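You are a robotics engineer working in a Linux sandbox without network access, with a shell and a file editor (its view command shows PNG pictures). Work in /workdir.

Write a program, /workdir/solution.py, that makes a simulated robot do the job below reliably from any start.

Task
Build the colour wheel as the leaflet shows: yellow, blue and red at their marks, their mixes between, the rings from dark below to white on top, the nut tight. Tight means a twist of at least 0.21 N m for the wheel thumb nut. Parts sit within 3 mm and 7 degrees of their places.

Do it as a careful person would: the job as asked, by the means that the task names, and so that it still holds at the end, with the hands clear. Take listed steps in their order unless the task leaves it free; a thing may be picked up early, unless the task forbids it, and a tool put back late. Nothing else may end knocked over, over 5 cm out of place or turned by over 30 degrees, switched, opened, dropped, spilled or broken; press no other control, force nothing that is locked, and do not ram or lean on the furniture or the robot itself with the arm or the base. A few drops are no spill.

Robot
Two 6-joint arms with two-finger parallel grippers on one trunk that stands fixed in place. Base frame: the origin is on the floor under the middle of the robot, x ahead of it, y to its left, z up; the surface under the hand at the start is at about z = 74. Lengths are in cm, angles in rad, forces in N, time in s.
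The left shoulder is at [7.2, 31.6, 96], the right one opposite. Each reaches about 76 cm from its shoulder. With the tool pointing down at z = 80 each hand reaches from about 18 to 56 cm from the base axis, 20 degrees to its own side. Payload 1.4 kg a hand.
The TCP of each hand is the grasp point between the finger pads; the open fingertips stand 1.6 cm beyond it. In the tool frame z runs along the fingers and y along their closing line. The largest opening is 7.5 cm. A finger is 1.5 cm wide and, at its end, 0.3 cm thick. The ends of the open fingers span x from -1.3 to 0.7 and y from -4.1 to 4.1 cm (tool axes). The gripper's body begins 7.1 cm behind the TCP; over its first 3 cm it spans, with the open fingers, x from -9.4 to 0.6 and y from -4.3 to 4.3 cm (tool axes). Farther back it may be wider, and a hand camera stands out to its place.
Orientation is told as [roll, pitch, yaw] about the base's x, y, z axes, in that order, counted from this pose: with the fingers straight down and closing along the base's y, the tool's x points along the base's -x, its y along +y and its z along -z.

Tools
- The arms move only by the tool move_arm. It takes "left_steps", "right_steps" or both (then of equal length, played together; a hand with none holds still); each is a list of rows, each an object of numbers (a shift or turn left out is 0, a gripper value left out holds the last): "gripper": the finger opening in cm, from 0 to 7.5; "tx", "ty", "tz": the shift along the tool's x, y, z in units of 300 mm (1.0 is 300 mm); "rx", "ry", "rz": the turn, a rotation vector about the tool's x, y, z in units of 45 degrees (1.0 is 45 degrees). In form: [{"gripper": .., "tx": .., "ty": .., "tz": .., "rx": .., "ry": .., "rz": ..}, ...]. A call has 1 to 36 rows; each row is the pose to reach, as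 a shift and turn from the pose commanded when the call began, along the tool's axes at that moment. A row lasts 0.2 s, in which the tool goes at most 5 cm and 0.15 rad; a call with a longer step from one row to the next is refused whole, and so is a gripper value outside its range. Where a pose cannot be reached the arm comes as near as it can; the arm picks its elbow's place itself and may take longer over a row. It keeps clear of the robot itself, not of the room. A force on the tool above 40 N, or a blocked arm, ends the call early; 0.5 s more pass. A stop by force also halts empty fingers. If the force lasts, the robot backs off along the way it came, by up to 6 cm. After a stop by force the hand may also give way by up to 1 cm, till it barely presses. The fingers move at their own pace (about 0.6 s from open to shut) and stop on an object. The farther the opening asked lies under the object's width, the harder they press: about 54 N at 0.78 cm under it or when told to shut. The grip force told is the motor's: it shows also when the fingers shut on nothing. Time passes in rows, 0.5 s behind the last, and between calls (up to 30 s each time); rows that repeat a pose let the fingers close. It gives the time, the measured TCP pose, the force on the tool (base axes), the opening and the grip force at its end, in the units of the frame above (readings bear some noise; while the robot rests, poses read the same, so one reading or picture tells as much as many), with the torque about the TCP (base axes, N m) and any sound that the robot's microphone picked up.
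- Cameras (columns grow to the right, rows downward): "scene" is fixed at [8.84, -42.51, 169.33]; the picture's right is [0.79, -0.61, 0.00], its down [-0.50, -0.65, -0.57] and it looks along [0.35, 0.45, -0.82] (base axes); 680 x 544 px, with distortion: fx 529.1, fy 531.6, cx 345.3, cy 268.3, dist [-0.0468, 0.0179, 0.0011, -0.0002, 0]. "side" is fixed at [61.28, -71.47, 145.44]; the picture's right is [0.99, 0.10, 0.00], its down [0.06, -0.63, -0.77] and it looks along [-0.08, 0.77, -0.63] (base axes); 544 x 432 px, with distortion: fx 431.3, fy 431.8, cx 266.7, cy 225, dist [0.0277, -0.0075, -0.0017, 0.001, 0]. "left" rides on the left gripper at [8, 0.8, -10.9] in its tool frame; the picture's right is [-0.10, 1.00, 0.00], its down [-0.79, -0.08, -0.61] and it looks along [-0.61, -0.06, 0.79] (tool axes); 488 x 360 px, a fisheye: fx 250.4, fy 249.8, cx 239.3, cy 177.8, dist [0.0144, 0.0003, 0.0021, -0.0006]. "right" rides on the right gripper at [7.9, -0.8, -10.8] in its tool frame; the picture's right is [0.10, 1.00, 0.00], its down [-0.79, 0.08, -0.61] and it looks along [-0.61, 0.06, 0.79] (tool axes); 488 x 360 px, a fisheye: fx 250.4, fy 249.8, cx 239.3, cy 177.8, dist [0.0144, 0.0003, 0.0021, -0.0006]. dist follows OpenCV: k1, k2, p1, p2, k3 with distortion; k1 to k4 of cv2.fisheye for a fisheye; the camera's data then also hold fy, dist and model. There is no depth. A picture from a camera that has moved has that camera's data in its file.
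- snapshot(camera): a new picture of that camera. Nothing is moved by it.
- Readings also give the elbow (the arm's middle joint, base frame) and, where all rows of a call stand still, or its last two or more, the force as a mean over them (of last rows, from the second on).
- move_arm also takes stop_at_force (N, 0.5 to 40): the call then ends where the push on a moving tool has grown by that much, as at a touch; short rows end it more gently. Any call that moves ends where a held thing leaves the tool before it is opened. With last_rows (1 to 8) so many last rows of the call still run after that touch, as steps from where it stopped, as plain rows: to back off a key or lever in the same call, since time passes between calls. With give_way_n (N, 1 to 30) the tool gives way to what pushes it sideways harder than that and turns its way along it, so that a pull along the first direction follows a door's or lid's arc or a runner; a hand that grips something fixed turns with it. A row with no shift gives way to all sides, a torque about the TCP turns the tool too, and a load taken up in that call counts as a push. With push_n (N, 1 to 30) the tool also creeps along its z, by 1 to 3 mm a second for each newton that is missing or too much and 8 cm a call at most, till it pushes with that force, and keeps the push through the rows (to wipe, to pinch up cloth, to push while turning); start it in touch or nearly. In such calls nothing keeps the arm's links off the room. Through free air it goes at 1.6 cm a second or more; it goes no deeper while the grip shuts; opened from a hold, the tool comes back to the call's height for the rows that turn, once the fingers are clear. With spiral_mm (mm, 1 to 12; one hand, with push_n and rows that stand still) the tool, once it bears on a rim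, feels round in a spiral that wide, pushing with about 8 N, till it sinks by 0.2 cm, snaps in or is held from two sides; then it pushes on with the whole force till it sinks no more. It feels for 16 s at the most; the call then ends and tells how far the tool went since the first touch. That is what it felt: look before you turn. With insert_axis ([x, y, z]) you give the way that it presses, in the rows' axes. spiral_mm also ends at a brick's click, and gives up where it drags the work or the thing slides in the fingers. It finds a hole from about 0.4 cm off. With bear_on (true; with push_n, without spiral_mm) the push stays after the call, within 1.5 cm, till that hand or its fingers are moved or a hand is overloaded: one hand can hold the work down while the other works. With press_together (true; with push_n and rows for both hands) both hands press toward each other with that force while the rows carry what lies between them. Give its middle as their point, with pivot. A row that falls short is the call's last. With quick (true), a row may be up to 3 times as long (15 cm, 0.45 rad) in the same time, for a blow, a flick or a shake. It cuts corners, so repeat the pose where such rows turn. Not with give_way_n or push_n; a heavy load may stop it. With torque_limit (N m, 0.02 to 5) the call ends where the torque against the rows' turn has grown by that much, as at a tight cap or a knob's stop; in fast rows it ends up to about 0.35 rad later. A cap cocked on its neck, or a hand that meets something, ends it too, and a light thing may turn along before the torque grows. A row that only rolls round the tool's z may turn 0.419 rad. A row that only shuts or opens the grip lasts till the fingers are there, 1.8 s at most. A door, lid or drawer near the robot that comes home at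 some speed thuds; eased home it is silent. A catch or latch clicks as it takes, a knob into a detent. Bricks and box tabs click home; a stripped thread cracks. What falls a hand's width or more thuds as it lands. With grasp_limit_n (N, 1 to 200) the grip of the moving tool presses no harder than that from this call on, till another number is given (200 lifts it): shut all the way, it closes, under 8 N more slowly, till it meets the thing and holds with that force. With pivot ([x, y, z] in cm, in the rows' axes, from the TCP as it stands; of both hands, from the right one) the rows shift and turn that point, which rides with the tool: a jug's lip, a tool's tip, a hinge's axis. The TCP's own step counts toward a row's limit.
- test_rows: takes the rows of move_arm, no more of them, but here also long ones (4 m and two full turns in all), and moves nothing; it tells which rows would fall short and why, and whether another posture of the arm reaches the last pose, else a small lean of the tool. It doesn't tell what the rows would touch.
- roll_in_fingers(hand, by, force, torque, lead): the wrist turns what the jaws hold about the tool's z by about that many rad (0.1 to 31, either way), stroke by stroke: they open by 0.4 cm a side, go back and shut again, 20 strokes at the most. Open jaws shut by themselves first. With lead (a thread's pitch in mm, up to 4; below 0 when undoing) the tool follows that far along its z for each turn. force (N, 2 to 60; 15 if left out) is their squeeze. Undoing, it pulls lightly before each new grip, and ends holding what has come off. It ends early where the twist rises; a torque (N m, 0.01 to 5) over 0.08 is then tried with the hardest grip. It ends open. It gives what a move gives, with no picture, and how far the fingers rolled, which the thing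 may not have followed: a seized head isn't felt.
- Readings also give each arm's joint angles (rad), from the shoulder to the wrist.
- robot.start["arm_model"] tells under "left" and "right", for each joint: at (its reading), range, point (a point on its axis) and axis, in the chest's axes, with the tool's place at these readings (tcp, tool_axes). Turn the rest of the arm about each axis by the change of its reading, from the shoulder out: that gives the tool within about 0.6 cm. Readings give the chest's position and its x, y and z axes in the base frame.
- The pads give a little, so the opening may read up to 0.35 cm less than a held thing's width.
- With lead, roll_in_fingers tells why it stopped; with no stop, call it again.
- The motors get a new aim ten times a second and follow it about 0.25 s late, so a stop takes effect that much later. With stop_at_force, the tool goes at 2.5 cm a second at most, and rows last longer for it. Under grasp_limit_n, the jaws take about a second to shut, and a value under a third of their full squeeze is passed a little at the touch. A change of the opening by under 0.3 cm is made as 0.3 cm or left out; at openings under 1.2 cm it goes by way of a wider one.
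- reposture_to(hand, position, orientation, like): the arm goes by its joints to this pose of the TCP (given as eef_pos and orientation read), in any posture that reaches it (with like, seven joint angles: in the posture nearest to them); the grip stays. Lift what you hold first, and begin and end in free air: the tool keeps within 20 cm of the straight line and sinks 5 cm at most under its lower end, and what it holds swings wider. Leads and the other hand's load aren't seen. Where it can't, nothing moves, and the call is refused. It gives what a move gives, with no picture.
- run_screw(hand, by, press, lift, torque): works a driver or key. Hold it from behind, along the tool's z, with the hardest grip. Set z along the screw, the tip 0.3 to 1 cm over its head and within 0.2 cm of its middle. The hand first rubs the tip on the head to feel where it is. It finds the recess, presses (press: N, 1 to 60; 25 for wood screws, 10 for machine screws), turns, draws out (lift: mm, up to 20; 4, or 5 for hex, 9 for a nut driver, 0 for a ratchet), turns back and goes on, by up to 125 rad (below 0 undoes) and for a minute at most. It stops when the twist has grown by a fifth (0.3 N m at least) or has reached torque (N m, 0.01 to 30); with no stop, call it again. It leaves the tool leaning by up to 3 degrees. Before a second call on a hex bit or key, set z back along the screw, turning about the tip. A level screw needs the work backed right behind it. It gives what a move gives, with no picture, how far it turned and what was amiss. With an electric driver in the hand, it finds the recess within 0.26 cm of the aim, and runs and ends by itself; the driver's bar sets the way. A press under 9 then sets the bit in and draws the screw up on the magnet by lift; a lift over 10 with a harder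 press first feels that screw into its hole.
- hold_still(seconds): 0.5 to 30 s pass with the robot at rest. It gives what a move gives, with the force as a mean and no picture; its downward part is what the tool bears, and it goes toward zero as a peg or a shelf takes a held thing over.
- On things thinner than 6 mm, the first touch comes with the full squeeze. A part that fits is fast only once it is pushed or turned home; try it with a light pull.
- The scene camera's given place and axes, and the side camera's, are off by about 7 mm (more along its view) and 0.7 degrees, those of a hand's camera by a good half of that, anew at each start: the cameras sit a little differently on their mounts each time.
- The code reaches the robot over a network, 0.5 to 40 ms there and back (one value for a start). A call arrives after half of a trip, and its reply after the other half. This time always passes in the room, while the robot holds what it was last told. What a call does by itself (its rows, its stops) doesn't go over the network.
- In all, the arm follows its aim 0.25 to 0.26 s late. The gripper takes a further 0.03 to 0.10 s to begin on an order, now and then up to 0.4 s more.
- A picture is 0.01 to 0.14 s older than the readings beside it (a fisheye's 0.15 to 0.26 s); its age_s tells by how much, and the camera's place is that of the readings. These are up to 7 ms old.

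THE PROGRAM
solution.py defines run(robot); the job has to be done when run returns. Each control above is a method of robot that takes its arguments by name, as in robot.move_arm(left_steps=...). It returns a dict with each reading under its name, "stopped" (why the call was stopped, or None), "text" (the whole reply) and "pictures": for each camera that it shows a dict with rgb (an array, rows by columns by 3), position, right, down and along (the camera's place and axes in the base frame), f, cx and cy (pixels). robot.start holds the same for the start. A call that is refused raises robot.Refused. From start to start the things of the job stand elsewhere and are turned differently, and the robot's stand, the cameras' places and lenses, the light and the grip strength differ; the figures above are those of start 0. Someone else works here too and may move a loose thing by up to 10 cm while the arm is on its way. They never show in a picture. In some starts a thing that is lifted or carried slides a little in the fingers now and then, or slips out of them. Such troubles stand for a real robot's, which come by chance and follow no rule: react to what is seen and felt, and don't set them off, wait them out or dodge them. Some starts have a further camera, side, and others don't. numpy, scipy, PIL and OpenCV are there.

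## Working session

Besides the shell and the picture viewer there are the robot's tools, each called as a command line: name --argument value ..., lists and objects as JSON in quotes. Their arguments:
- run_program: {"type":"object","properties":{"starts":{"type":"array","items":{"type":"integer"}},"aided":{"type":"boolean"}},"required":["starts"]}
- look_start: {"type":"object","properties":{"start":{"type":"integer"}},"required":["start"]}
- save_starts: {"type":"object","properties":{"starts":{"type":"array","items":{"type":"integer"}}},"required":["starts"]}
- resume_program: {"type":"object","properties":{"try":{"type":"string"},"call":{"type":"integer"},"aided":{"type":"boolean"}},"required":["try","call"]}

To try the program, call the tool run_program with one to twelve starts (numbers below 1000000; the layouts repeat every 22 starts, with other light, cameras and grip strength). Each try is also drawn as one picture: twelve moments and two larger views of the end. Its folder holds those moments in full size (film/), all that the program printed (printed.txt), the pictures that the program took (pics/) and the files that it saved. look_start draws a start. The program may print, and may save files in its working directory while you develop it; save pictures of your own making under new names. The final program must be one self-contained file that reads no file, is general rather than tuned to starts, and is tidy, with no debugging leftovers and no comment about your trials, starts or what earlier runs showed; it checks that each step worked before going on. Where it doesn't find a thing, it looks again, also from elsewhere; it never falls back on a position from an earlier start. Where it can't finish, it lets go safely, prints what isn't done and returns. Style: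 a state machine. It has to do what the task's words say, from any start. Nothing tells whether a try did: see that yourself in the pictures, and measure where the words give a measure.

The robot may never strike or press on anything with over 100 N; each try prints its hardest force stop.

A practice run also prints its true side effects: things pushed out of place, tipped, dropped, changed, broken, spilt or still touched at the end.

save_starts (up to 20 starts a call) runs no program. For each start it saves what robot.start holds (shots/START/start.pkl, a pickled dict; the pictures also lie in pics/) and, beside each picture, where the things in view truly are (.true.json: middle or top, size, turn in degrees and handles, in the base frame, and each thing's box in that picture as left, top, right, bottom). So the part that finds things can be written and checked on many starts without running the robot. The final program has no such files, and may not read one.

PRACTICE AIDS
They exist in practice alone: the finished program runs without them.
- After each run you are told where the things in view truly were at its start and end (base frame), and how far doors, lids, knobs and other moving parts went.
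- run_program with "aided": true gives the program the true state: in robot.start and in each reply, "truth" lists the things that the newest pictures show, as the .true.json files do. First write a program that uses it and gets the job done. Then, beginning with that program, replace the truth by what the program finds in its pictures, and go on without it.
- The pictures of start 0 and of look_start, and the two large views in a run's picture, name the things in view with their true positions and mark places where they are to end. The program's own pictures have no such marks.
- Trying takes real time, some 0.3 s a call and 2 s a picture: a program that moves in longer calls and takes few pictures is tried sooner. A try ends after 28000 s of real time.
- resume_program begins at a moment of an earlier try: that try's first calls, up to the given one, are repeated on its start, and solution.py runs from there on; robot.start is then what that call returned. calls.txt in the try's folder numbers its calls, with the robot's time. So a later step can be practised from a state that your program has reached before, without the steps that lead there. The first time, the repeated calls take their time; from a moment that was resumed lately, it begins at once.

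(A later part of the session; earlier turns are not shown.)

```bash
cd /workdir; cat src/p5_plan.py
```

```text
# ---------------------------------------------------------------------------- room to move, and grasps

def grid(xs, ys, zs):
    return np.array([[x, y, z] for x in xs for y in ys for z in zs], float)


FINGER_SKIN = np.array([[x, y, z] for z, thick in ((1.62, 0.2), (1, 0.3), (0.3, 0.4), (-0.5, 0.5), (-1.5, 0.7),
                                                   (-2.7, 1.2), (-4, 1.7), (-5.5, 2.4))
                        for x in np.linspace(0.85 * z - 1.8, 0.87, round(4 - 0.7 * z)) for y in (0.05, thick)])
HAND_BULK = np.r_[grid(np.linspace(-9.4, 0.95, 8), np.linspace(-6, 6, 9), [-6.5]),
                  grid([-9.4, 0.95], np.linspace(-5, 5, 7), [-8.3, -10.1]),
                  extrude(circle(3.3, 12), -13, -17) + [-4.4, 0, 0],
                  grid(np.linspace(0, 7, 6), [0], [-11.2]),
                  grid([7.3, 10.2], [-2.3, -0.8, 0.8, 2.3], [-11.8]), grid([8.7], [-2.3, -0.8, 0.8, 2.3], [-10.3])]


def finger_skin(opening):
    return np.r_[finger_points(FINGER_SKIN, 1, opening), finger_points(FINGER_SKIN, -1, opening)]


class Relief:
    """How high things stand on the table, once with a narrow and once with a wide berth round them."""
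    STEP, CORNER = 0.2, np.array([10.0, -85.0])

    def __init__(self, board, wheel, parts):
        self.narrow = np.full((400, 850), TABLE_Z, np.float32)
        self.add(extrude(oblong(0, 17, 45), 0, 91))                                       # the robot's own stand
        if board is not None:
            self.add(apply(board, extrude(oblong(0, *BOARD_HALF), 0, 0)))
            self.add(apply(board, extrude(oblong(BOARD_HALF[0] + 12, 7.5, 27), 0, 35)))   # the leaflet behind it
        if wheel is not None:
            self.add(apply(wheel, extrude(circle(DISC_RADIUS, 24), 0, 0)))
            self.add(apply(wheel, extrude(circle(0.6, 8), 0, POST_HEIGHT)))
            for angle in np.arange(12) * 30 * DEG:
                self.add(apply(wheel @ turn(UP * angle), extrude(oblong(PEG_RADIUS, 0.8, 0.4), 0, PEG_HEIGHT)))
        for part in parts:
            self.add(apply(wheel @ part.seat if part.fitted else part.T, part.corners))
        self.wide = cv2.dilate(self.narrow, cv2.getStructuringElement(cv2.MORPH_ELLIPSE, (13, 13)))

    def cells(self, points):
        return ((points[..., :2] - self.CORNER) / self.STEP).round().astype(np.int32)

    def add(self, points):
        mask = np.zeros(self.narrow.shape, np.uint8)
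        cv2.fillConvexPoly(mask, cv2.convexHull(np.ascontiguousarray(self.cells(points)[:, ::-1])), 1)
        np.maximum(self.narrow, points[:, 2].max(), out=self.narrow, where=mask > 0)

    def height(self, points, wide=False):
        cells = np.clip(self.cells(points), 0, np.array(self.narrow.shape) - 1)
        return (self.wide if wide else self.narrow)[cells[..., 0], cells[..., 1]]

    def headroom(self, T, points, wide=False):
        points = apply(T, points)
        return (points[:, 2] - self.height(points, wide)).min()


def route(arm, relief, goal, points):
    """The lowest way to a pose, up, across and down, on which these points of the hand clear everything."""
    start, end = arm.T, arm.solve(goal)[0]
    for z in min(start[2, 3], goal[2, 3]) + np.array([0, 2.5, 5, 8, 12, 17, 23]):
        a, b = (arm.solve(raised(T, z - T[2, 3]))[0] if z > T[2, 3] + 0.5 else q
                for T, q in ((start, arm.q), (goal, end)))
        if all(relief.headroom(arm.pose_at(q), points, wide=True) > 1.3
               for q in np.linspace(a, b, 3 * len(arm.leg(a, b)))):
            break
    stops = [arm.q, a, b, end]
    return [q for a, b in zip(stops, stops[1:]) if a is not b for q in arm.leg(a, b)]


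def facing(arm, target, spot, lean, roll=0.0):
    """The tool's pose in which the target lies at a spot given in tool axes."""
    R = tool_axes(heading(target - arm.shoulder), lean * DEG, roll * DEG)
    return pose(R, target - R @ spot)


def viewpoints(arm, relief, target, distances=(12, 17, 24, 34)):
    """Poses from which the hand camera sees a place, the nearest and steepest first."""
    for distance in distances:
        for lean in (5, 15, 25, 35, 45, -10):
            T = facing(arm, target, [4.5 - distance / 8, 0, distance], lean)
            if arm.solve(T)[1] > 1 and relief.headroom(T, np.r_[finger_skin(7.5), HAND_BULK], wide=True) > 1.5:
                yield T


def sighting_poses(arm, relief, target, count):
    """Widely differing poses from which the hand camera sees the wheel, in the order of a short tour."""
    found = []
    for _ in range(600):
        aside, lean, roll, *spot = RANDOM.uniform([-1.3, 0, -1.7, -3, -6, 13], [1.3, 0.8, 1.7, 8, 6, 21])
        R = tool_axes(heading(target - arm.shoulder) + aside, lean, roll - aside)
        T = pose(R, target - R @ spot)
        q, room = arm.solve(T)
        if room > 1.5 and relief.headroom(T, np.r_[finger_skin(7.5), HAND_BULK], wide=True) > 3.5:
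            found.append((q * [3, 2, 1, 1, 1, 0.5], T))
    chosen, tour = found[:1], []
    while len(chosen) < min(count, len(found)):
        chosen.append(max(found, key=lambda entry: min(norm(entry[0] - q) for q, _ in chosen)))
    while chosen:
        last = tour[-1] if tour else facing(arm, target, [0, 0, 0], 20)
        tour.append(chosen.pop(np.argmin([norm((T - last)[:3, :3]) for _, T in chosen]))[1])
    return tour


Grasp = namedtuple('Grasp', 'T width final cost')           # T: the tool in the part's axes; final: fit for the seat
Plan = namedtuple('Plan', 'cost arm grasp opening direct')  # direct: the part isn't set down on its way


def pinch(part, direction, lean, along=0.0, gap=0.4):
    """The tool in a part's axes, its lowest corner gap above the part's foot, and the width between its fingers."""
    R = tool_axes(0, lean)
    tip = FINGER_TIP[[0, 2]] @ R.T
    place = np.array([along - 0.8 * math.sin(lean), 0, gap - part.height / 2 - tip[:, 2].min()])
    outline = part.body.edges['point'] @ rot(UP * direction)
    ahead = outline[:, 0] - place[0]
    across = outline[(ahead < tip[1, 0] + 0.9) & (ahead > tip[0, 0] - 0.5 - 1.5 * math.tan(lean)), 1]
    place[1] = (across.min() + across.max()) / 2
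    return turn(UP * direction) @ pose(R, place), np.ptp(across)


def square_grasps(part):
    """Ways to hold a part for fitting it: a block by its inner and outer face, the nut with the wrist above it."""
    if part.round:
        ways = [(k * 15 * DEG, 0, 0.35) for k in range(24)]
    else:
        ways = [(side * 90 * DEG, along, gap) for side in (1, -1)
                for along, gap in ((0, 0.4), (0.5, 0.4), (-0.5, 0.4), (0, 0.75))]
    return [Grasp(pinch(part, direction, degrees * DEG, along, gap)[0], part.width,
                  part.name != 'nut' or 15 <= degrees <= 25, ((degrees - 10) / 25) ** 2 + 2 * abs(along) + 3 * gap - 1)
            for degrees in range(-15, 56, 5) for direction, along, gap in ways]


def fetching_grasps(part):
    """Further ways to hold a part, good only for bringing it to a better place."""
    found = []
    for degrees in range(0, 86, 5):
        for direction in np.arange(0, 360, 15):
            skew = 0 if part.round else abs((direction + 45) % 90 - 45)
            for along, gap in ((0, 0.4), (0, 0.8), (-0.5, 0.4), (-0.5, 0.8), (-1, 0.4), (-1, 0.8)):
                if skew <= 15 and (along == 0 or not part.round) and (along == 0 or degrees >= 30):
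                    cost = 1 + min(degrees, 50) / 40 + skew / 8 + 2 * along ** 2 + 2 * gap - 0.8
                    found.append(Grasp(*pinch(part, direction * DEG, degrees * DEG, along, gap), False, cost))
    return found


def strain(arm, T, rise=3.5):
    """A cost for working at a pose and above it: small in the middle of the arm's range, infinite outside."""
    q, room = arm.solve(T)
    if room > 0:
        room = min(room, arm.solve(raised(T, rise))[1])
    if room <= 0:
        return math.inf
    flatness = max(0, tilt_of(T) / DEG - 40)
    return 1.5 / (room + 0.1) + 0.15 * (q[4] - math.pi / 2) ** 2 + 0.05 * q[5] ** 2 + 0.25 * flatness


def free_opening(relief, T, width, spares=(1.8, 1.3, 0.9)):
    """The opening with which the hand can stand round a part without touching anything else, if there is one."""
    if relief.headroom(T, HAND_BULK, wide=True) > 0.4:
        for opening in np.minimum(7.5, np.add(width, spares)):
            if opening >= width + min(spares) and min(relief.headroom(T, finger_skin(gap))
                                                      for gap in (opening + 0.4, width + 0.2)) > 0.1:
                return opening
    return None


def seating(arm, relief, wheel, part, hold, play=0.0):
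    """The cost of bringing a part to its seat with the tool at hold, and the part's pose on the wheel when let go.

    A block may be let go as much as play above its seat.
    """
    if not part.round:
        T = wheel @ part.seat @ hold
        cost = strain(arm, T)
        free = cost < math.inf and free_opening(relief, raised(T, play), part.width, (0.6,))
        return cost if free else math.inf, part.seat
    rise = POST_HEIGHT + 2.5 - part.seat[2, 3]
    if part.name == 'nut':
        seat, sweep = nut_stroke(arm, raised(wheel @ part.seat, 1.5), hold)
        cost = strain(arm, seat @ hold, 2.5) + 2 * (MAX_SWEEP - sweep) if sweep > 50 * DEG else math.inf
        return cost, inv(wheel) @ seat
    seats = [turn(UP * k * 15 * DEG) @ part.seat for k in range(24)]
    costs = [strain(arm, wheel @ seat @ hold, rise) for seat in seats]
    for index in np.argsort(costs)[:4]:
        for fall in np.arange(0, 3.7 if costs[index] < math.inf else 0, 0.4):
            seat = raised(seats[index], fall)
            if relief.headroom(wheel @ seat @ hold, HAND_BULK, wide=True) > 0.5:
                return costs[index] + 0.15 * fall, seat
    return math.inf, part.seat


MAX_SWEEP = 120 * DEG


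def nut_stroke(arm, nut, hold):
    """The nut's pose where a stroke of the hand begins, and how far the hand can turn it clockwise from there."""
    middle = upright(nut[:3, 3], heading(nut[:3, 3] - arm.shoulder) - heading(hold[:3, 2]))
    for sweep in np.linspace(MAX_SWEEP, 0, 13):
        if min(arm.solve(middle @ turn(UP * side * sweep / 2) @ hold)[1] for side in (1, -1)) > 1.8:
            break
    return middle @ turn(UP * sweep / 2), sweep


def seat_options(arms, relief, wheel, part):
    """Each (cost, arm, grasp) with which the part can be brought to its seat, the cheapest first."""
    options, known = [], {}
    for index, grasp in enumerate(square_grasps(part)):
        for arm in arms if grasp.final else []:
            key = arm.hand, index // 24 if part.round else index
            if key not in known:
                known[key] = seating(arm, relief, wheel, part, grasp.T)[0]
            if known[key] < math.inf:
                options.append((grasp.cost + known[key], arm, grasp))
    return sorted(options, key=lambda option: option[0])


def picks(options, relief, T, count, shunned=()):
    """The cheapest of some (cost, arm, grasp) with which a part lying at T can be taken."""
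    ranked = [(cost + strain(arm, T @ grasp.T) + 3 * sum(norm((T @ grasp.T - S)[:3, :3]) < 0.3 for S in shunned),
               arm, grasp) for cost, arm, grasp in options if arm.distance(T[:3, 3]) < 75]
    found = []
    for cost, arm, grasp in sorted(ranked, key=lambda option: option[0]):
        opening = cost < math.inf and len(found) < count and free_opening(relief, T @ grasp.T, grasp.width)
        if opening:
            found.append(Plan(cost + max(0.0, grasp.width + 1.8 - opening), arm, grasp, opening, True))
    return sorted(found, key=lambda plan: plan.cost)


def clear_places(relief, part):
    """Places on the table or the board with nothing near, where the part could be set down."""
    around = np.c_[np.r_[circle(1.5, 6), circle(3.5, 12), circle(5.5, 20)], np.zeros(38)]
    for place in grid(np.arange(25, 60, 3), np.arange(-44, 57, 4), [0]):
        floor = relief.height(place + around, wide=True)
        if floor.max() < BOARD_Z + 0.1 and np.ptp(relief.height(place + around[:18], wide=True)) < 0.1:
            yield place + UP * (relief.height(place) + part.height / 2)


def stance(part, hold):
    """How a held part meets a level floor: flat, or tipped where the hand would otherwise lie too low."""
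    T = turn(hold[:3, 1] * max(0.0, math.acos(-hold[2, 2]) - 45 * DEG))
    return raised(T, -part.height / 2 - apply(T, part.corners)[:, 2].min())


def staging(arm, relief, part, hold, width, finals):
    """The cost of setting a held part down and taking it anew for its seat, and where it would lie."""
    held, places = stance(part, hold) @ hold, []
    finals = finals[:48 if part.round else 8]
    taker = finals[0][1] if finals else arm
    for place in clear_places(relief, part):
        yaw = heading(place - arm.shoulder) - heading(np.cross(held[:3, 1], UP))
        cost = strain(arm, upright(place, yaw) @ held) + norm(place - part.T[:3, 3]) / 30
        places.append((cost + abs(taker.distance(place) - 42) / 6, place, yaw))
    found = [(math.inf, None)]
    for _, place, yaw in sorted(places, key=lambda entry: entry[0])[:16:2]:
        for stop in (upright(place, yaw + k * 22.5 * DEG) for k in range(-4, 5, 4 if part.round else 1)):
            cost = strain(arm, stop @ held) + norm(place - part.T[:3, 3]) / 60
            if cost < math.inf and free_opening(relief, stop @ held, width):
                found.append((cost + min([plan.cost for plan in picks(finals, relief, stop, 1)] + [30]), stop))
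    return min(found, key=lambda entry: entry[0])


def make_plan(arms, relief, part, finals, shunned):
    """How to take a part: straight to its seat if that goes well, else to a better place. None: out of reach."""
    plans = picks(finals, relief, part.T, 4, shunned)
    if not plans or plans[0].cost > 6:
        options = [(grasp.cost, arm, grasp) for grasp in square_grasps(part) + fetching_grasps(part) for arm in arms]
        for plan in picks(options, relief, part.T, 6, shunned)[::3]:
            onward = staging(plan.arm, relief, part, plan.grasp.T, plan.grasp.width, finals)[0]
            plans.append(plan._replace(cost=plan.cost + 2 + onward, direct=False))
    return min((plan for plan in plans if plan.cost < math.inf), key=lambda plan: plan.cost, default=None)
```

```bash
cd /workdir; cat src/p6_job.py
```

```text
# ---------------------------------------------------------------------------- the job

WORK_DISTANCE = 38.5    # how far before the shoulders the wheel has to stand for all of it to be in reach
LOOKOUTS = [(42, 8), (62, 12), (62, 42), (40, 42), (45, 64)]    # places to search from above, mirrored for each arm
PATIENCE = 14           # attempts at one step
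GENTLE = 15             # N: a squeeze that doesn't shoot a block out by its slanted sides
NUT_OPENING = 4.7
NUT_TWIST = 0.33        # N m over the reading for a nut that runs free; 0.21 is asked for


class WheelLost(Exception):
    """The wheel isn't where it was last seen."""


class Job:
    """The state machine: each state is a method that returns the next state."""

    def __init__(self, robot):
        self.robot = robot
        self.arms = [Arm(robot, hand) for hand in SIDE]
        self.parts = [Part(name) for name in LEAFLET_ORDER]
        self.bare_wheel = wheel_shape()
        self.wheel = self.home = self.board = self.scene = None
        self.arm = self.part = self.plan = None
        self.hold = self.nut_hold = None    # the tool in the axes of the part it carries, and of the nut it turns
        self.shunned, self.free_twists = [], []
        self.attempts = self.misses = 0
        self.lost, self.reviewed = True, False

    def run(self, state):
        while state is not None and self.attempts < 2 * PATIENCE:
            try:
                state = state()
            except WheelLost:
                self.lost, state = True, self.recover
            except (Interrupted, self.robot.Refused):
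                self.attempts, state = self.attempts + 1, self.recover
        missing = [part.name for part in self.parts if not part.fitted]
        if missing:
            print('Not done: these parts are not fitted:', ', '.join(missing))
        if self.displaced() > 4:
            print('Not done: the wheel is not back in its place.')

    # What is known, and how to get about in it.

    def relief(self, without=None):
        return Relief(self.board, self.wheel,
                      [part for part in self.parts if part is not without and (part.fitted or part.T is not None)])

    def built(self):
        return sum((part.body.moved(part.seat) for part in self.parts if part.fitted), self.bare_wheel)

    def displaced(self):
        return 0.0 if self.home is None else norm((self.wheel - self.home)[:2, 3])

    def work_place(self):
        return np.array([np.mean([arm.shoulder[0] for arm in self.arms]) + WORK_DISTANCE, *self.wheel[1:3, 3]])

    def held(self):
        return self.arm.T @ inv(self.hold)

    def height_over(self, seat):
        return apply(inv(seat), self.held()[:3, 3])[2]

    def on_stud(self, wheel, T):
        """Whether the part in hand is the nut, and at this pose has begun to run down its thread."""
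        miss = (inv(wheel) @ T - self.part.seat)[:3, 3]
        return self.part.name == 'nut' and norm(miss[:2]) < 0.5 and abs(miss[2]) < 1.3

    def park(self):
        if self.arm is not None and norm((self.arm.T - self.arm.rest)[:3, 3]) > 3:
            self.travel(self.arm, self.arm.rest, 7.5 if self.hold is None else None)

    def travel(self, arm, goal, opening=None):
        """Moves one arm, and what it holds, through free air; the other arm makes room first."""
        if arm is not self.arm:
            self.park()
        self.arm = arm
        points = np.r_[finger_skin(arm.opening), finger_skin(opening or 0), HAND_BULK]
        if self.hold is not None:
            points = np.r_[points, apply(inv(self.hold), self.part.body.edges['point'])]
        arm.travel(route(arm, self.relief(None if self.hold is None else self.part), goal, points), opening)

    # Looking.

    def overview(self):
        """The fixed camera's picture, with the arms out of its way."""
        self.park()
        view = View(self.robot.snapshot(camera='scene')['pictures']['scene'])
        if self.scene is not None:
            view.T = self.scene[0]
            view.balance(self.scene[1])
        return view

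    def lookouts(self):
        """Pictures of the whole table: first the fixed camera's, then the hands' from one place after another."""
        yield self.overview()
        for arm in self.arms if self.hold is None else [self.arm]:
            for x, y in LOOKOUTS:
                place = np.array([x, SIDE[arm.hand] * y, TABLE_Z]) + RANDOM.uniform(-3, 3, 3) * [1, 1, 0]
                goal = next(viewpoints(arm, self.relief(), place, (25, 32)), None)
                if goal is not None:
                    self.travel(arm, goal, 7.5 if self.hold is None else None)
                    yield arm.look()

    def look_at(self, place, distances, variant=0):
        """A hand camera's picture of a place; each variant is taken from elsewhere."""
        relief = self.relief()
        arms = sorted(self.arms, key=lambda arm: arm.distance(place) - 5 * (arm is self.arm))
        views = [(arm, goal) for arm in arms for goal in viewpoints(arm, relief, place, distances)]
        if not views:
            return self.overview()
        self.travel(*views[variant * 7 % len(views)], 7.5)
        return self.arm.look()

    def sight_wheel(self, view, doubt):
        """The wheel's pose as this picture has it."""
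        fit = track_wheel(view, self.built(), self.wheel, doubt)
        if fit.support < 0.4:
            fit = track_wheel(view, self.built(), self.wheel, doubt + 1.2)
        if fit.support < 0.4:
            raise WheelLost
        self.wheel = level(fit.T, DISC_Z)
        return fit.T

    def sight_part(self, view, part, doubt, starts=(np.eye(4),)):
        """Updates where a loose part lies; False if the picture doesn't show it there."""
        fit = track_part(view, part, part.T, doubt, starts)
        if fit.support < 0.5:
            return False
        part.T = fit.T
        floor = floor_under(apply(fit.T, part.corners), self.board, self.wheel)
        if tilt_of(fit.T) < 8 * DEG and abs(fit.T[2, 3] - part.height / 2 - floor.max()) < 0.5:
            part.T = level(fit.T, fit.T[2, 3])
        return True

    def sight_held(self, view):
        """Updates how the part sits in the fingers; False if the picture doesn't show it there."""
        camera, view.T = view.T, self.arm.mount
        fit = Fit(inv(self.hold), 0.0, 0)
        for doubt in ([0.2, 0.08, 0.2, 1 * DEG, 4 * DEG, 1 * DEG], [0.7, 0.15, 0.7, 4 * DEG, 15 * DEG, 4 * DEG]):
            if fit.support < 0.65:
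                fit = max(fit, track_part(view, self.part, inv(self.hold), np.array(doubt), rounds=(0.3, 0.2, 0.15)),
                          key=lambda fit: fit.support)
        view.cover(apply(fit.T, self.part.corners), 4)
        view.T = camera
        if fit.support > 0.45:
            self.hold = inv(fit.T)
        return fit.support > 0.45

    def sight_seat(self, seat):
        """Looks at the held part and the wheel together; gives the seat's pose, or None if the part doesn't show."""
        view = self.arm.look()
        return self.sight_wheel(view, 0.3) @ seat if self.sight_held(view) else None

    def seated(self, wheel, part):
        miss = offset(inv(wheel) @ part.T, part.seat)
        return norm(miss[:2]) < 0.3 and abs(miss[2]) < 0.35 and (part.round or abs(miss[5]) < 7 * DEG)

    # Handling.

    def approach(self, arm, grasp, opening):
        """Brings the open fingers down round the part, correcting by sight; False if it has gone or is in the way."""
        part, planned = self.part, self.part.T
        self.travel(arm, raised(planned @ grasp, 3.8), opening)
        if not self.sight_part(arm.look(), part, spread(0.4, 0.4, 4, 5)) or norm((part.T - planned)[:2, 3]) > 1.3:
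            return False
        goal = part.T @ grasp
        arm.settle(goal, arm.senses(goal), 2.6)
        miss = offset(goal, arm.T)
        if norm(miss[:3]) > 0.35:
            arm.settle(nudge(goal, np.clip(miss, -0.6, 0.6)), arm.senses(goal), 2.6)
        if norm(offset(goal, arm.T)[:3]) > 0.9:
            self.shunned.append(goal)
            arm.slide(raised(arm.T, 4))
            return False
        return True

    def release(self, opening):
        """Eases off, then opens the fingers."""
        self.arm.follow([self.arm.q])
        if self.hold is not None:
            self.part.T, self.hold = self.held(), None
        self.arm.grip(opening)

    def let_go(self, spare, rise):
        self.release(self.arm.opening + spare)
        self.arm.slide(raised(self.arm.T, rise))

    def thread(self, seat, hover, entry, sweep=0.0):
        """Lines the held part up over its peg or post and lets it down to entry, turning it by sweep if it's the nut.

        The seat is given in the wheel's axes, and the heights are counted from it. Gives the seat as it was seen
        once the part has gone on, else None.
        """
        arm = self.arm
        aimed = self.wheel @ raised(seat, hover) @ self.hold
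        self.travel(arm, raised(aimed, 2.5))
        senses = arm.senses(aimed)
        for _ in range(8):
            arm.settle(aimed, senses)
            seen = self.sight_seat(seat)
            if seen is None:
                break
            miss = offset(seen @ shift(UP * hover) @ self.hold, arm.T)
            aimed = nudge(aimed, miss)
            if arm.solve(aimed)[1] < -0.7:
                break
            if norm(miss[:3]) > 0.6 or norm(miss[3:]) > 3 * DEG:
                continue
            arm.settle(raised(aimed, entry - hover), senses)
            if sweep:
                arm.swing(raised(seen, entry), self.hold, -sweep, force=-3 * UP)
            elif self.height_over(seen) > entry + 0.12:
                arm.follow([arm.q] * 2, force=-4 * UP)
            if self.height_over(seen) < entry + 0.12:
                return seen
            arm.slide(raised(arm.T, 2))
            if sweep:
                arm.swing(raised(seen, 2) @ turn(-UP * sweep), self.hold, sweep)
        return None

    def move_wheel(self, place):
        """Grips the post, or the rings on it, takes some of the weight and slides the wheel to a place."""
        fitted = [part for part in self.parts if part.fitted]
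        height = 5.6 if sum(part.round for part in fitted) in (2, 3) else 4.0
        middle, way = self.wheel[:3, 3] + UP * height, (place - self.wheel[:3, 3]) * [1, 1, 0]
        arm = min(self.arms, key=lambda arm: max(arm.distance(middle), arm.distance(place)))
        self.travel(arm, raised(facing(arm, middle, [-0.3, 0, 0.4], 37), 7), 7.5)
        grip = facing(arm, apply(self.sight_wheel(arm.look(), 0.5), UP * height), [-0.3, 0, 0.4], 37)
        arm.slide(grip)
        arm.grip(0)
        goal = shift(way) @ grip
        try:
            for _ in range(3 if arm.opening > 0.5 else 0):
                arm.slide(goal, force=unit(way) * 6 + (3 + len(fitted) / 8) * UP, rest=2)
                miss = way - offset(arm.T, grip)[:3] * [1, 1, 0]
                if norm(miss) < 0.8:
                    break
                goal = shift(np.clip(miss, -2, 2)) @ goal
            arm.follow([arm.q] * 3)
        finally:
            self.wheel = shift(offset(arm.T, grip)[:3] * [1, 1, 0]) @ self.wheel
        arm.grip(7.5)
        arm.slide(raised(arm.T, 8))
        self.sight_wheel(arm.look(), 1.0)

    # States: getting ready.

    def begin(self):
        """Takes both arms out of the fixed camera's way."""
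        for arm in self.arms:
            arm.travel(arm.leg(arm.q, arm.solve(arm.rest)[0]), 7.5)
        return self.choose

    def choose(self):
        """Takes up what is due next; every step comes back here, whether it has worked or not."""
        part = next((part for part in self.parts if not part.fitted), None)
        if part is not self.part:
            self.part, self.shunned, self.attempts, self.misses = part, [], 0, 0
        self.attempts += 1
        if self.attempts > PATIENCE:
            return self.withdraw if self.hold is None else self.set_down
        if self.lost:
            return self.locate_wheel
        if self.hold is not None:
            return self.carry
        if part is None:
            if not self.reviewed:
                return self.review
            return self.return_wheel if self.displaced() > (2 if self.attempts < 5 else 4) else self.withdraw
        if part.T is None:
            return self.survey
        if not all(arm.calibrated for arm in self.arms):
            return self.calibrate
        if norm(self.wheel[:3, 3] - self.work_place()) > (6 if part.round else 1.8) and self.attempts < 8:
            return self.draw_wheel
        return self.inspect

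    def locate_wheel(self):
        """Looks for the wheel. Its first sighting also sets the fixed camera's tilt and colours, and finds the board."""
        shape = self.built()
        for view in self.lookouts():
            fit = find_wheel(view, shape, [part for part in self.parts if part.fitted])
            if fit.support < 0.4:
                continue
            if self.scene is None and not view.fisheye:
                white = white_of(view, fit.T)
                view.balance(white)
                fit = refine(view, shape, fit.T, spread(1, 1, 0.8, 5), level(fit.T, DISC_Z))
                view.T = level(fit.T, DISC_Z) @ inv(fit.T) @ view.T
                self.scene = view.T, white
            self.wheel, self.lost = level(fit.T, DISC_Z), False
            self.board = find_board(view, self.wheel) if self.board is None else self.board
            break
        return self.choose

    def survey(self):
        """Looks over the table for the loose parts, until the one that is due has turned up."""
        loose = [part for part in self.parts if not part.fitted]
        for view in self.lookouts():
            if view.fisheye or self.misses < 4:
                for part in self.parts:
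                    if part.fitted:
                        view.cover(apply(self.wheel @ part.seat, part.corners), 1)
                found = find_parts(view, loose, self.board, self.wheel)
                for part in loose:
                    T = found.get(part.name, part.T)
                    if part.T is None or (not view.fisheye and norm((T - part.T)[:3, 3]) > 1.5):
                        part.T = T
            if self.part.T is not None:
                break
        return self.choose

    def calibrate(self):
        """Learns an arm's errors from pictures of the wheel, which must not have moved meanwhile."""
        arm = next(arm for arm in self.arms if not arm.calibrated)
        sightings, mounted = [], False
        for goal in sighting_poses(arm, self.relief(), self.wheel[:3, 3], 11):
            self.travel(arm, goal)
            mounted = mounted or arm.find_fingers()
            view = arm.look()
            fit = track_wheel(view, self.bare_wheel, self.wheel, 1.2 if len(sightings) < 3 else 0.5)
            if fit.support > 0.45 and mounted:
                arm.white = white_of(view, fit.T) if arm.white is None else arm.white
                sightings.append((arm.q, self.wheel @ inv(fit.T) @ arm.T))
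                arm.calibrate(sightings)
        fit = refine(self.overview(), self.bare_wheel, self.wheel, spread(0.5, 0.1, 0.3, 3))
        self.lost = self.scene is not None and (fit.support < 0.4 or norm((fit.T - self.wheel)[:2, 3]) > 0.3)
        if not self.lost and len(sightings) >= 9 - self.attempts // 2:
            arm.calibrated, self.attempts = True, 0
        return self.choose

    def draw_wheel(self):
        """Slides the wheel near enough for all of its pegs to be in reach."""
        self.home = self.wheel if self.home is None else self.home
        self.move_wheel(self.work_place())
        return self.choose

    # States: one part's way to its seat.

    def inspect(self):
        """Looks at the part and its neighbours from close by."""
        part = self.part
        view = self.look_at(part.T[:3, 3], (12, 17, 24, 34), self.misses)
        for other in self.parts:
            if not other.fitted and other.T is not None and 0 < norm((other.T - part.T)[:3, 3]) < 10:
                self.sight_part(view, other, spread(0.7, 0.5, 10, 20), ways_of_lying(other))
        if not self.sight_part(view, part, spread(0.8, 0.5, 10, 22), ways_of_lying(part)):
            self.misses += 1
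            part.T = None
            return self.choose
        if norm((self.wheel @ part.seat - part.T)[:2, 3]) < 1.2:
            return self.verdict(view) or self.decide
        return self.decide

    def verdict(self, view):
        """The next state if the part just sighted is on its peg or post, else None."""
        wheel = self.sight_wheel(view, 0.3)
        if self.part.name == 'nut':
            return self.take_nut if self.on_stud(wheel, self.part.T) else None
        self.part.fitted = self.seated(wheel, self.part)
        return self.choose if self.part.fitted else None

    def decide(self):
        """Plans how to take the part."""
        part, relief = self.part, self.relief(self.part)
        corners = apply(part.T, part.corners)
        sunk = (floor_under(corners, self.board, self.wheel, -1.0) - corners[:, 2]).max()
        part.T = raised(part.T, np.clip(sunk, -0.3, 0.7))
        self.plan = make_plan(self.arms, relief, part, seat_options(self.arms, relief, self.wheel, part), self.shunned)
        if self.plan is None:
            self.misses += 1
            return self.choose
        return self.pick

    def pick(self):
        """Takes the part and lifts it."""
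        part, (_, arm, grasp, opening, _) = self.part, self.plan
        if not self.approach(arm, grasp.T, opening):
            return self.choose
        slip = offset(inv(arm.T) @ part.T, inv(grasp.T)) * [1, 0, 1, 0, 1, 0]
        arm.grip(0, 200 if grasp.final or part.round else GENTLE)
        self.hold = inv(nudge(inv(grasp.T), slip))
        if abs(arm.opening - grasp.width + 0.15) > (0.45 if grasp.final or part.round else 1.8):
            self.shunned.append(arm.T)
            self.release(opening)
            arm.slide(raised(arm.T, 4))
            return self.choose
        arm.slide(raised(arm.T, 3))
        self.sight_held(arm.look())
        return self.carry

    def carry(self):
        """Sends the held part to its seat, if it can be brought there the way it sits in the fingers."""
        if self.arm.opening < 1.5:
            self.hold = self.part.T = None
            return self.choose
        relief = self.relief(self.part)
        if not self.plan.direct or seating(self.arm, relief, self.wheel, self.part, self.hold, 0.5)[0] == math.inf:
            return self.set_down
        return self.fit_nut if self.part.name == 'nut' else self.fit_ring if self.part.round else self.fit_block

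    def set_down(self):
        """Puts the part down where it can be taken anew, or else back where it lay."""
        arm, part, relief = self.arm, self.part, self.relief(self.part)
        stop = staging(arm, relief, part, self.hold, arm.opening, seat_options(self.arms, relief, self.wheel, part))[1]
        lying = part.T if stop is None else stop @ stance(part, self.hold)
        self.travel(arm, raised(lying, 3) @ self.hold)
        self.sight_held(arm.look())
        arm.slide(raised(lying, -0.3) @ self.hold, pace=0.5, force=-1.5 * UP)
        self.let_go(1.5, 3.5)
        part.T = lying if stop is None else level(part.T, stop[2, 3])
        return self.choose

    def fit_block(self):
        """Puts the block on its peg and presses it down."""
        seat = self.thread(self.part.seat, 2.2, 0.85)
        if seat is None:
            return self.regrasp
        self.arm.slide(raised(self.arm.T, -0.2 - self.height_over(seat)), pace=0.4, force=-2 * UP)
        self.let_go(0.7, 3.5)
        return self.check

    def fit_ring(self):
        """Threads the ring on the post, and lets it down as far as the hand can go."""
        arm, part = self.arm, self.part
        lowest = seating(arm, self.relief(part), self.wheel, part, self.hold)[1]
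        top = level(lowest, POST_HEIGHT + part.height / 2)
        seat = self.thread(top, 0.7, -0.6)
        if seat is None:
            return self.regrasp
        arm.slide(raised(arm.T, lowest[2, 3] - top[2, 3] - self.height_over(seat)), pace=0.5)
        self.let_go(1.5, 3)
        part.T = self.wheel @ part.seat
        return self.check

    def fit_nut(self):
        """Sets the nut on the stud and starts it with a first turn."""
        start, sweep = nut_stroke(self.arm, raised(self.wheel, POST_HEIGHT + self.part.height / 2), self.hold)
        if self.thread(inv(self.wheel) @ start, 0.7, -0.4, sweep) is None:
            return self.regrasp
        self.let_go(1.5, 3)
        return self.check

    def regrasp(self):
        """Gives up on the way the part is held."""
        self.shunned.append(self.part.T @ self.hold)
        self.plan = self.plan._replace(direct=False)
        return self.choose

    def check(self):
        """Makes sure by sight that the part has gone to its place."""
        view = self.arm.look()
        return self.sight_part(view, self.part, spread(0.3, 0.5, 4, 4)) and self.verdict(view) or self.choose

    # States: the nut.

    def take_nut(self):
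        """Brings the open hand down round the nut on its stud."""
        options = seat_options(self.arms, self.relief(self.part), self.wheel, self.part)
        if not options:
            return self.choose
        _, arm, grasp = options[0]
        self.nut_hold, self.part.T = grasp.T, nut_stroke(arm, self.part.T, grasp.T)[0]
        return self.run_nut if self.approach(arm, grasp.T, NUT_OPENING) else self.choose

    def run_nut(self):
        """Runs the nut down, stroke by stroke, until it binds."""
        arm, nut, hold, heights = self.arm, self.part, self.nut_hold, []
        while len(heights) < 10 or heights[-1] < heights[-10] - 0.1:
            heights.append(nut.T[2, 3])
            start, sweep = nut_stroke(arm, nut.T, hold)
            back = wrap(heading(start[:3, 0]) - heading((arm.T @ inv(hold))[:3, 0]))
            arm.swing(start @ turn(-UP * back), hold, back)
            arm.grip(0)
            if abs(arm.opening - nut.width + 0.1) > 0.5:
                break
            try:
                arm.swing(start, hold, -sweep, force=-UP, torque_limit=0.28)
            except Interrupted as stop:
                if 'torque' not in str(stop):
                    raise
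                return self.tighten
            self.free_twists.append(arm.twist)
            self.release(NUT_OPENING)
            nut.T = start @ turn(-UP * sweep)
            if not self.sight_part(arm.look(), nut, spread(0.3, 0.3, 2, 1)):
                break
        return self.recover

    def tighten(self):
        """Turns the nut on in small steps until it resists with the wanted twist, and checks that it is down."""
        arm, nut, hold = self.arm, self.part, self.nut_hold
        start, twists = arm.T, [0.0]
        while min(twists[-2:]) < NUT_TWIST and len(twists) < (30 if max(twists) > 0.1 else 7):
            about = shift(nut.T[:3, 3])
            q, room = arm.solve(about @ turn(-UP * 0.025 * len(twists)) @ inv(about) @ start)
            if room < 0.5:
                break
            arm.follow([q], rest=2)
            twists.append(arm.twist - np.median(self.free_twists or [0.1]))
        self.release(NUT_OPENING)
        nut.T = upright(nut.T[:3, 3], heading((arm.T @ inv(hold))[:3, 0]))
        view = arm.look()
        if not self.sight_part(view, nut, spread(0.3, 0.3, 2, 1)):
            return self.recover
        if min(twists[-2:]) < NUT_TWIST and self.attempts < PATIENCE:
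            self.attempts += 1
            return self.run_nut
        nut.fitted = min(twists[-2:]) >= NUT_TWIST and self.seated(self.sight_wheel(view, 0.3), nut)
        arm.slide(raised(arm.T, 4))
        return self.choose

    # States: finishing, and trouble.

    def review(self):
        """Looks the blocks over once more; one that doesn't show in its seat is taken up again."""
        doubtful = [part for part in self.parts if not part.round]
        for variant in range(3):
            view = self.look_at(self.wheel[:3, 3], (19, 24), variant)
            wheel = self.sight_wheel(view, 0.5)
            for part in list(doubtful):
                part.T = wheel @ part.seat
                if self.sight_part(view, part, spread(0.15, 0.15, 1, 2)) and self.seated(wheel, part):
                    doubtful.remove(part)
            if not doubtful:
                break
        for part in doubtful:
            part.T, part.fitted = self.wheel @ part.seat, False
        self.reviewed = True
        return self.choose

    def return_wheel(self):
        """Slides the wheel back to where it stood."""
        self.move_wheel(self.home[:3, 3])
        return self.choose

    def recover(self):
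        """After a move that ended early: frees the hand, and finds out whether it still has its part."""
        arm = self.arm
        if arm is None:
            return self.begin
        if self.hold is not None:
            arm.command([arm.aim] * 4)
            if arm.opening < 1.5:
                self.hold = self.part.T = None
        if self.hold is None or self.on_stud(self.wheel, self.held()):
            self.release(arm.opening + 1.5)
        arm.slide(raised(arm.T, 4))
        if self.hold is not None:
            self.sight_held(arm.look())
        return self.choose

    def withdraw(self):
        """Takes the hands clear."""
        self.park()


def run(robot):
    job = Job(robot)
    job.run(job.begin)
```

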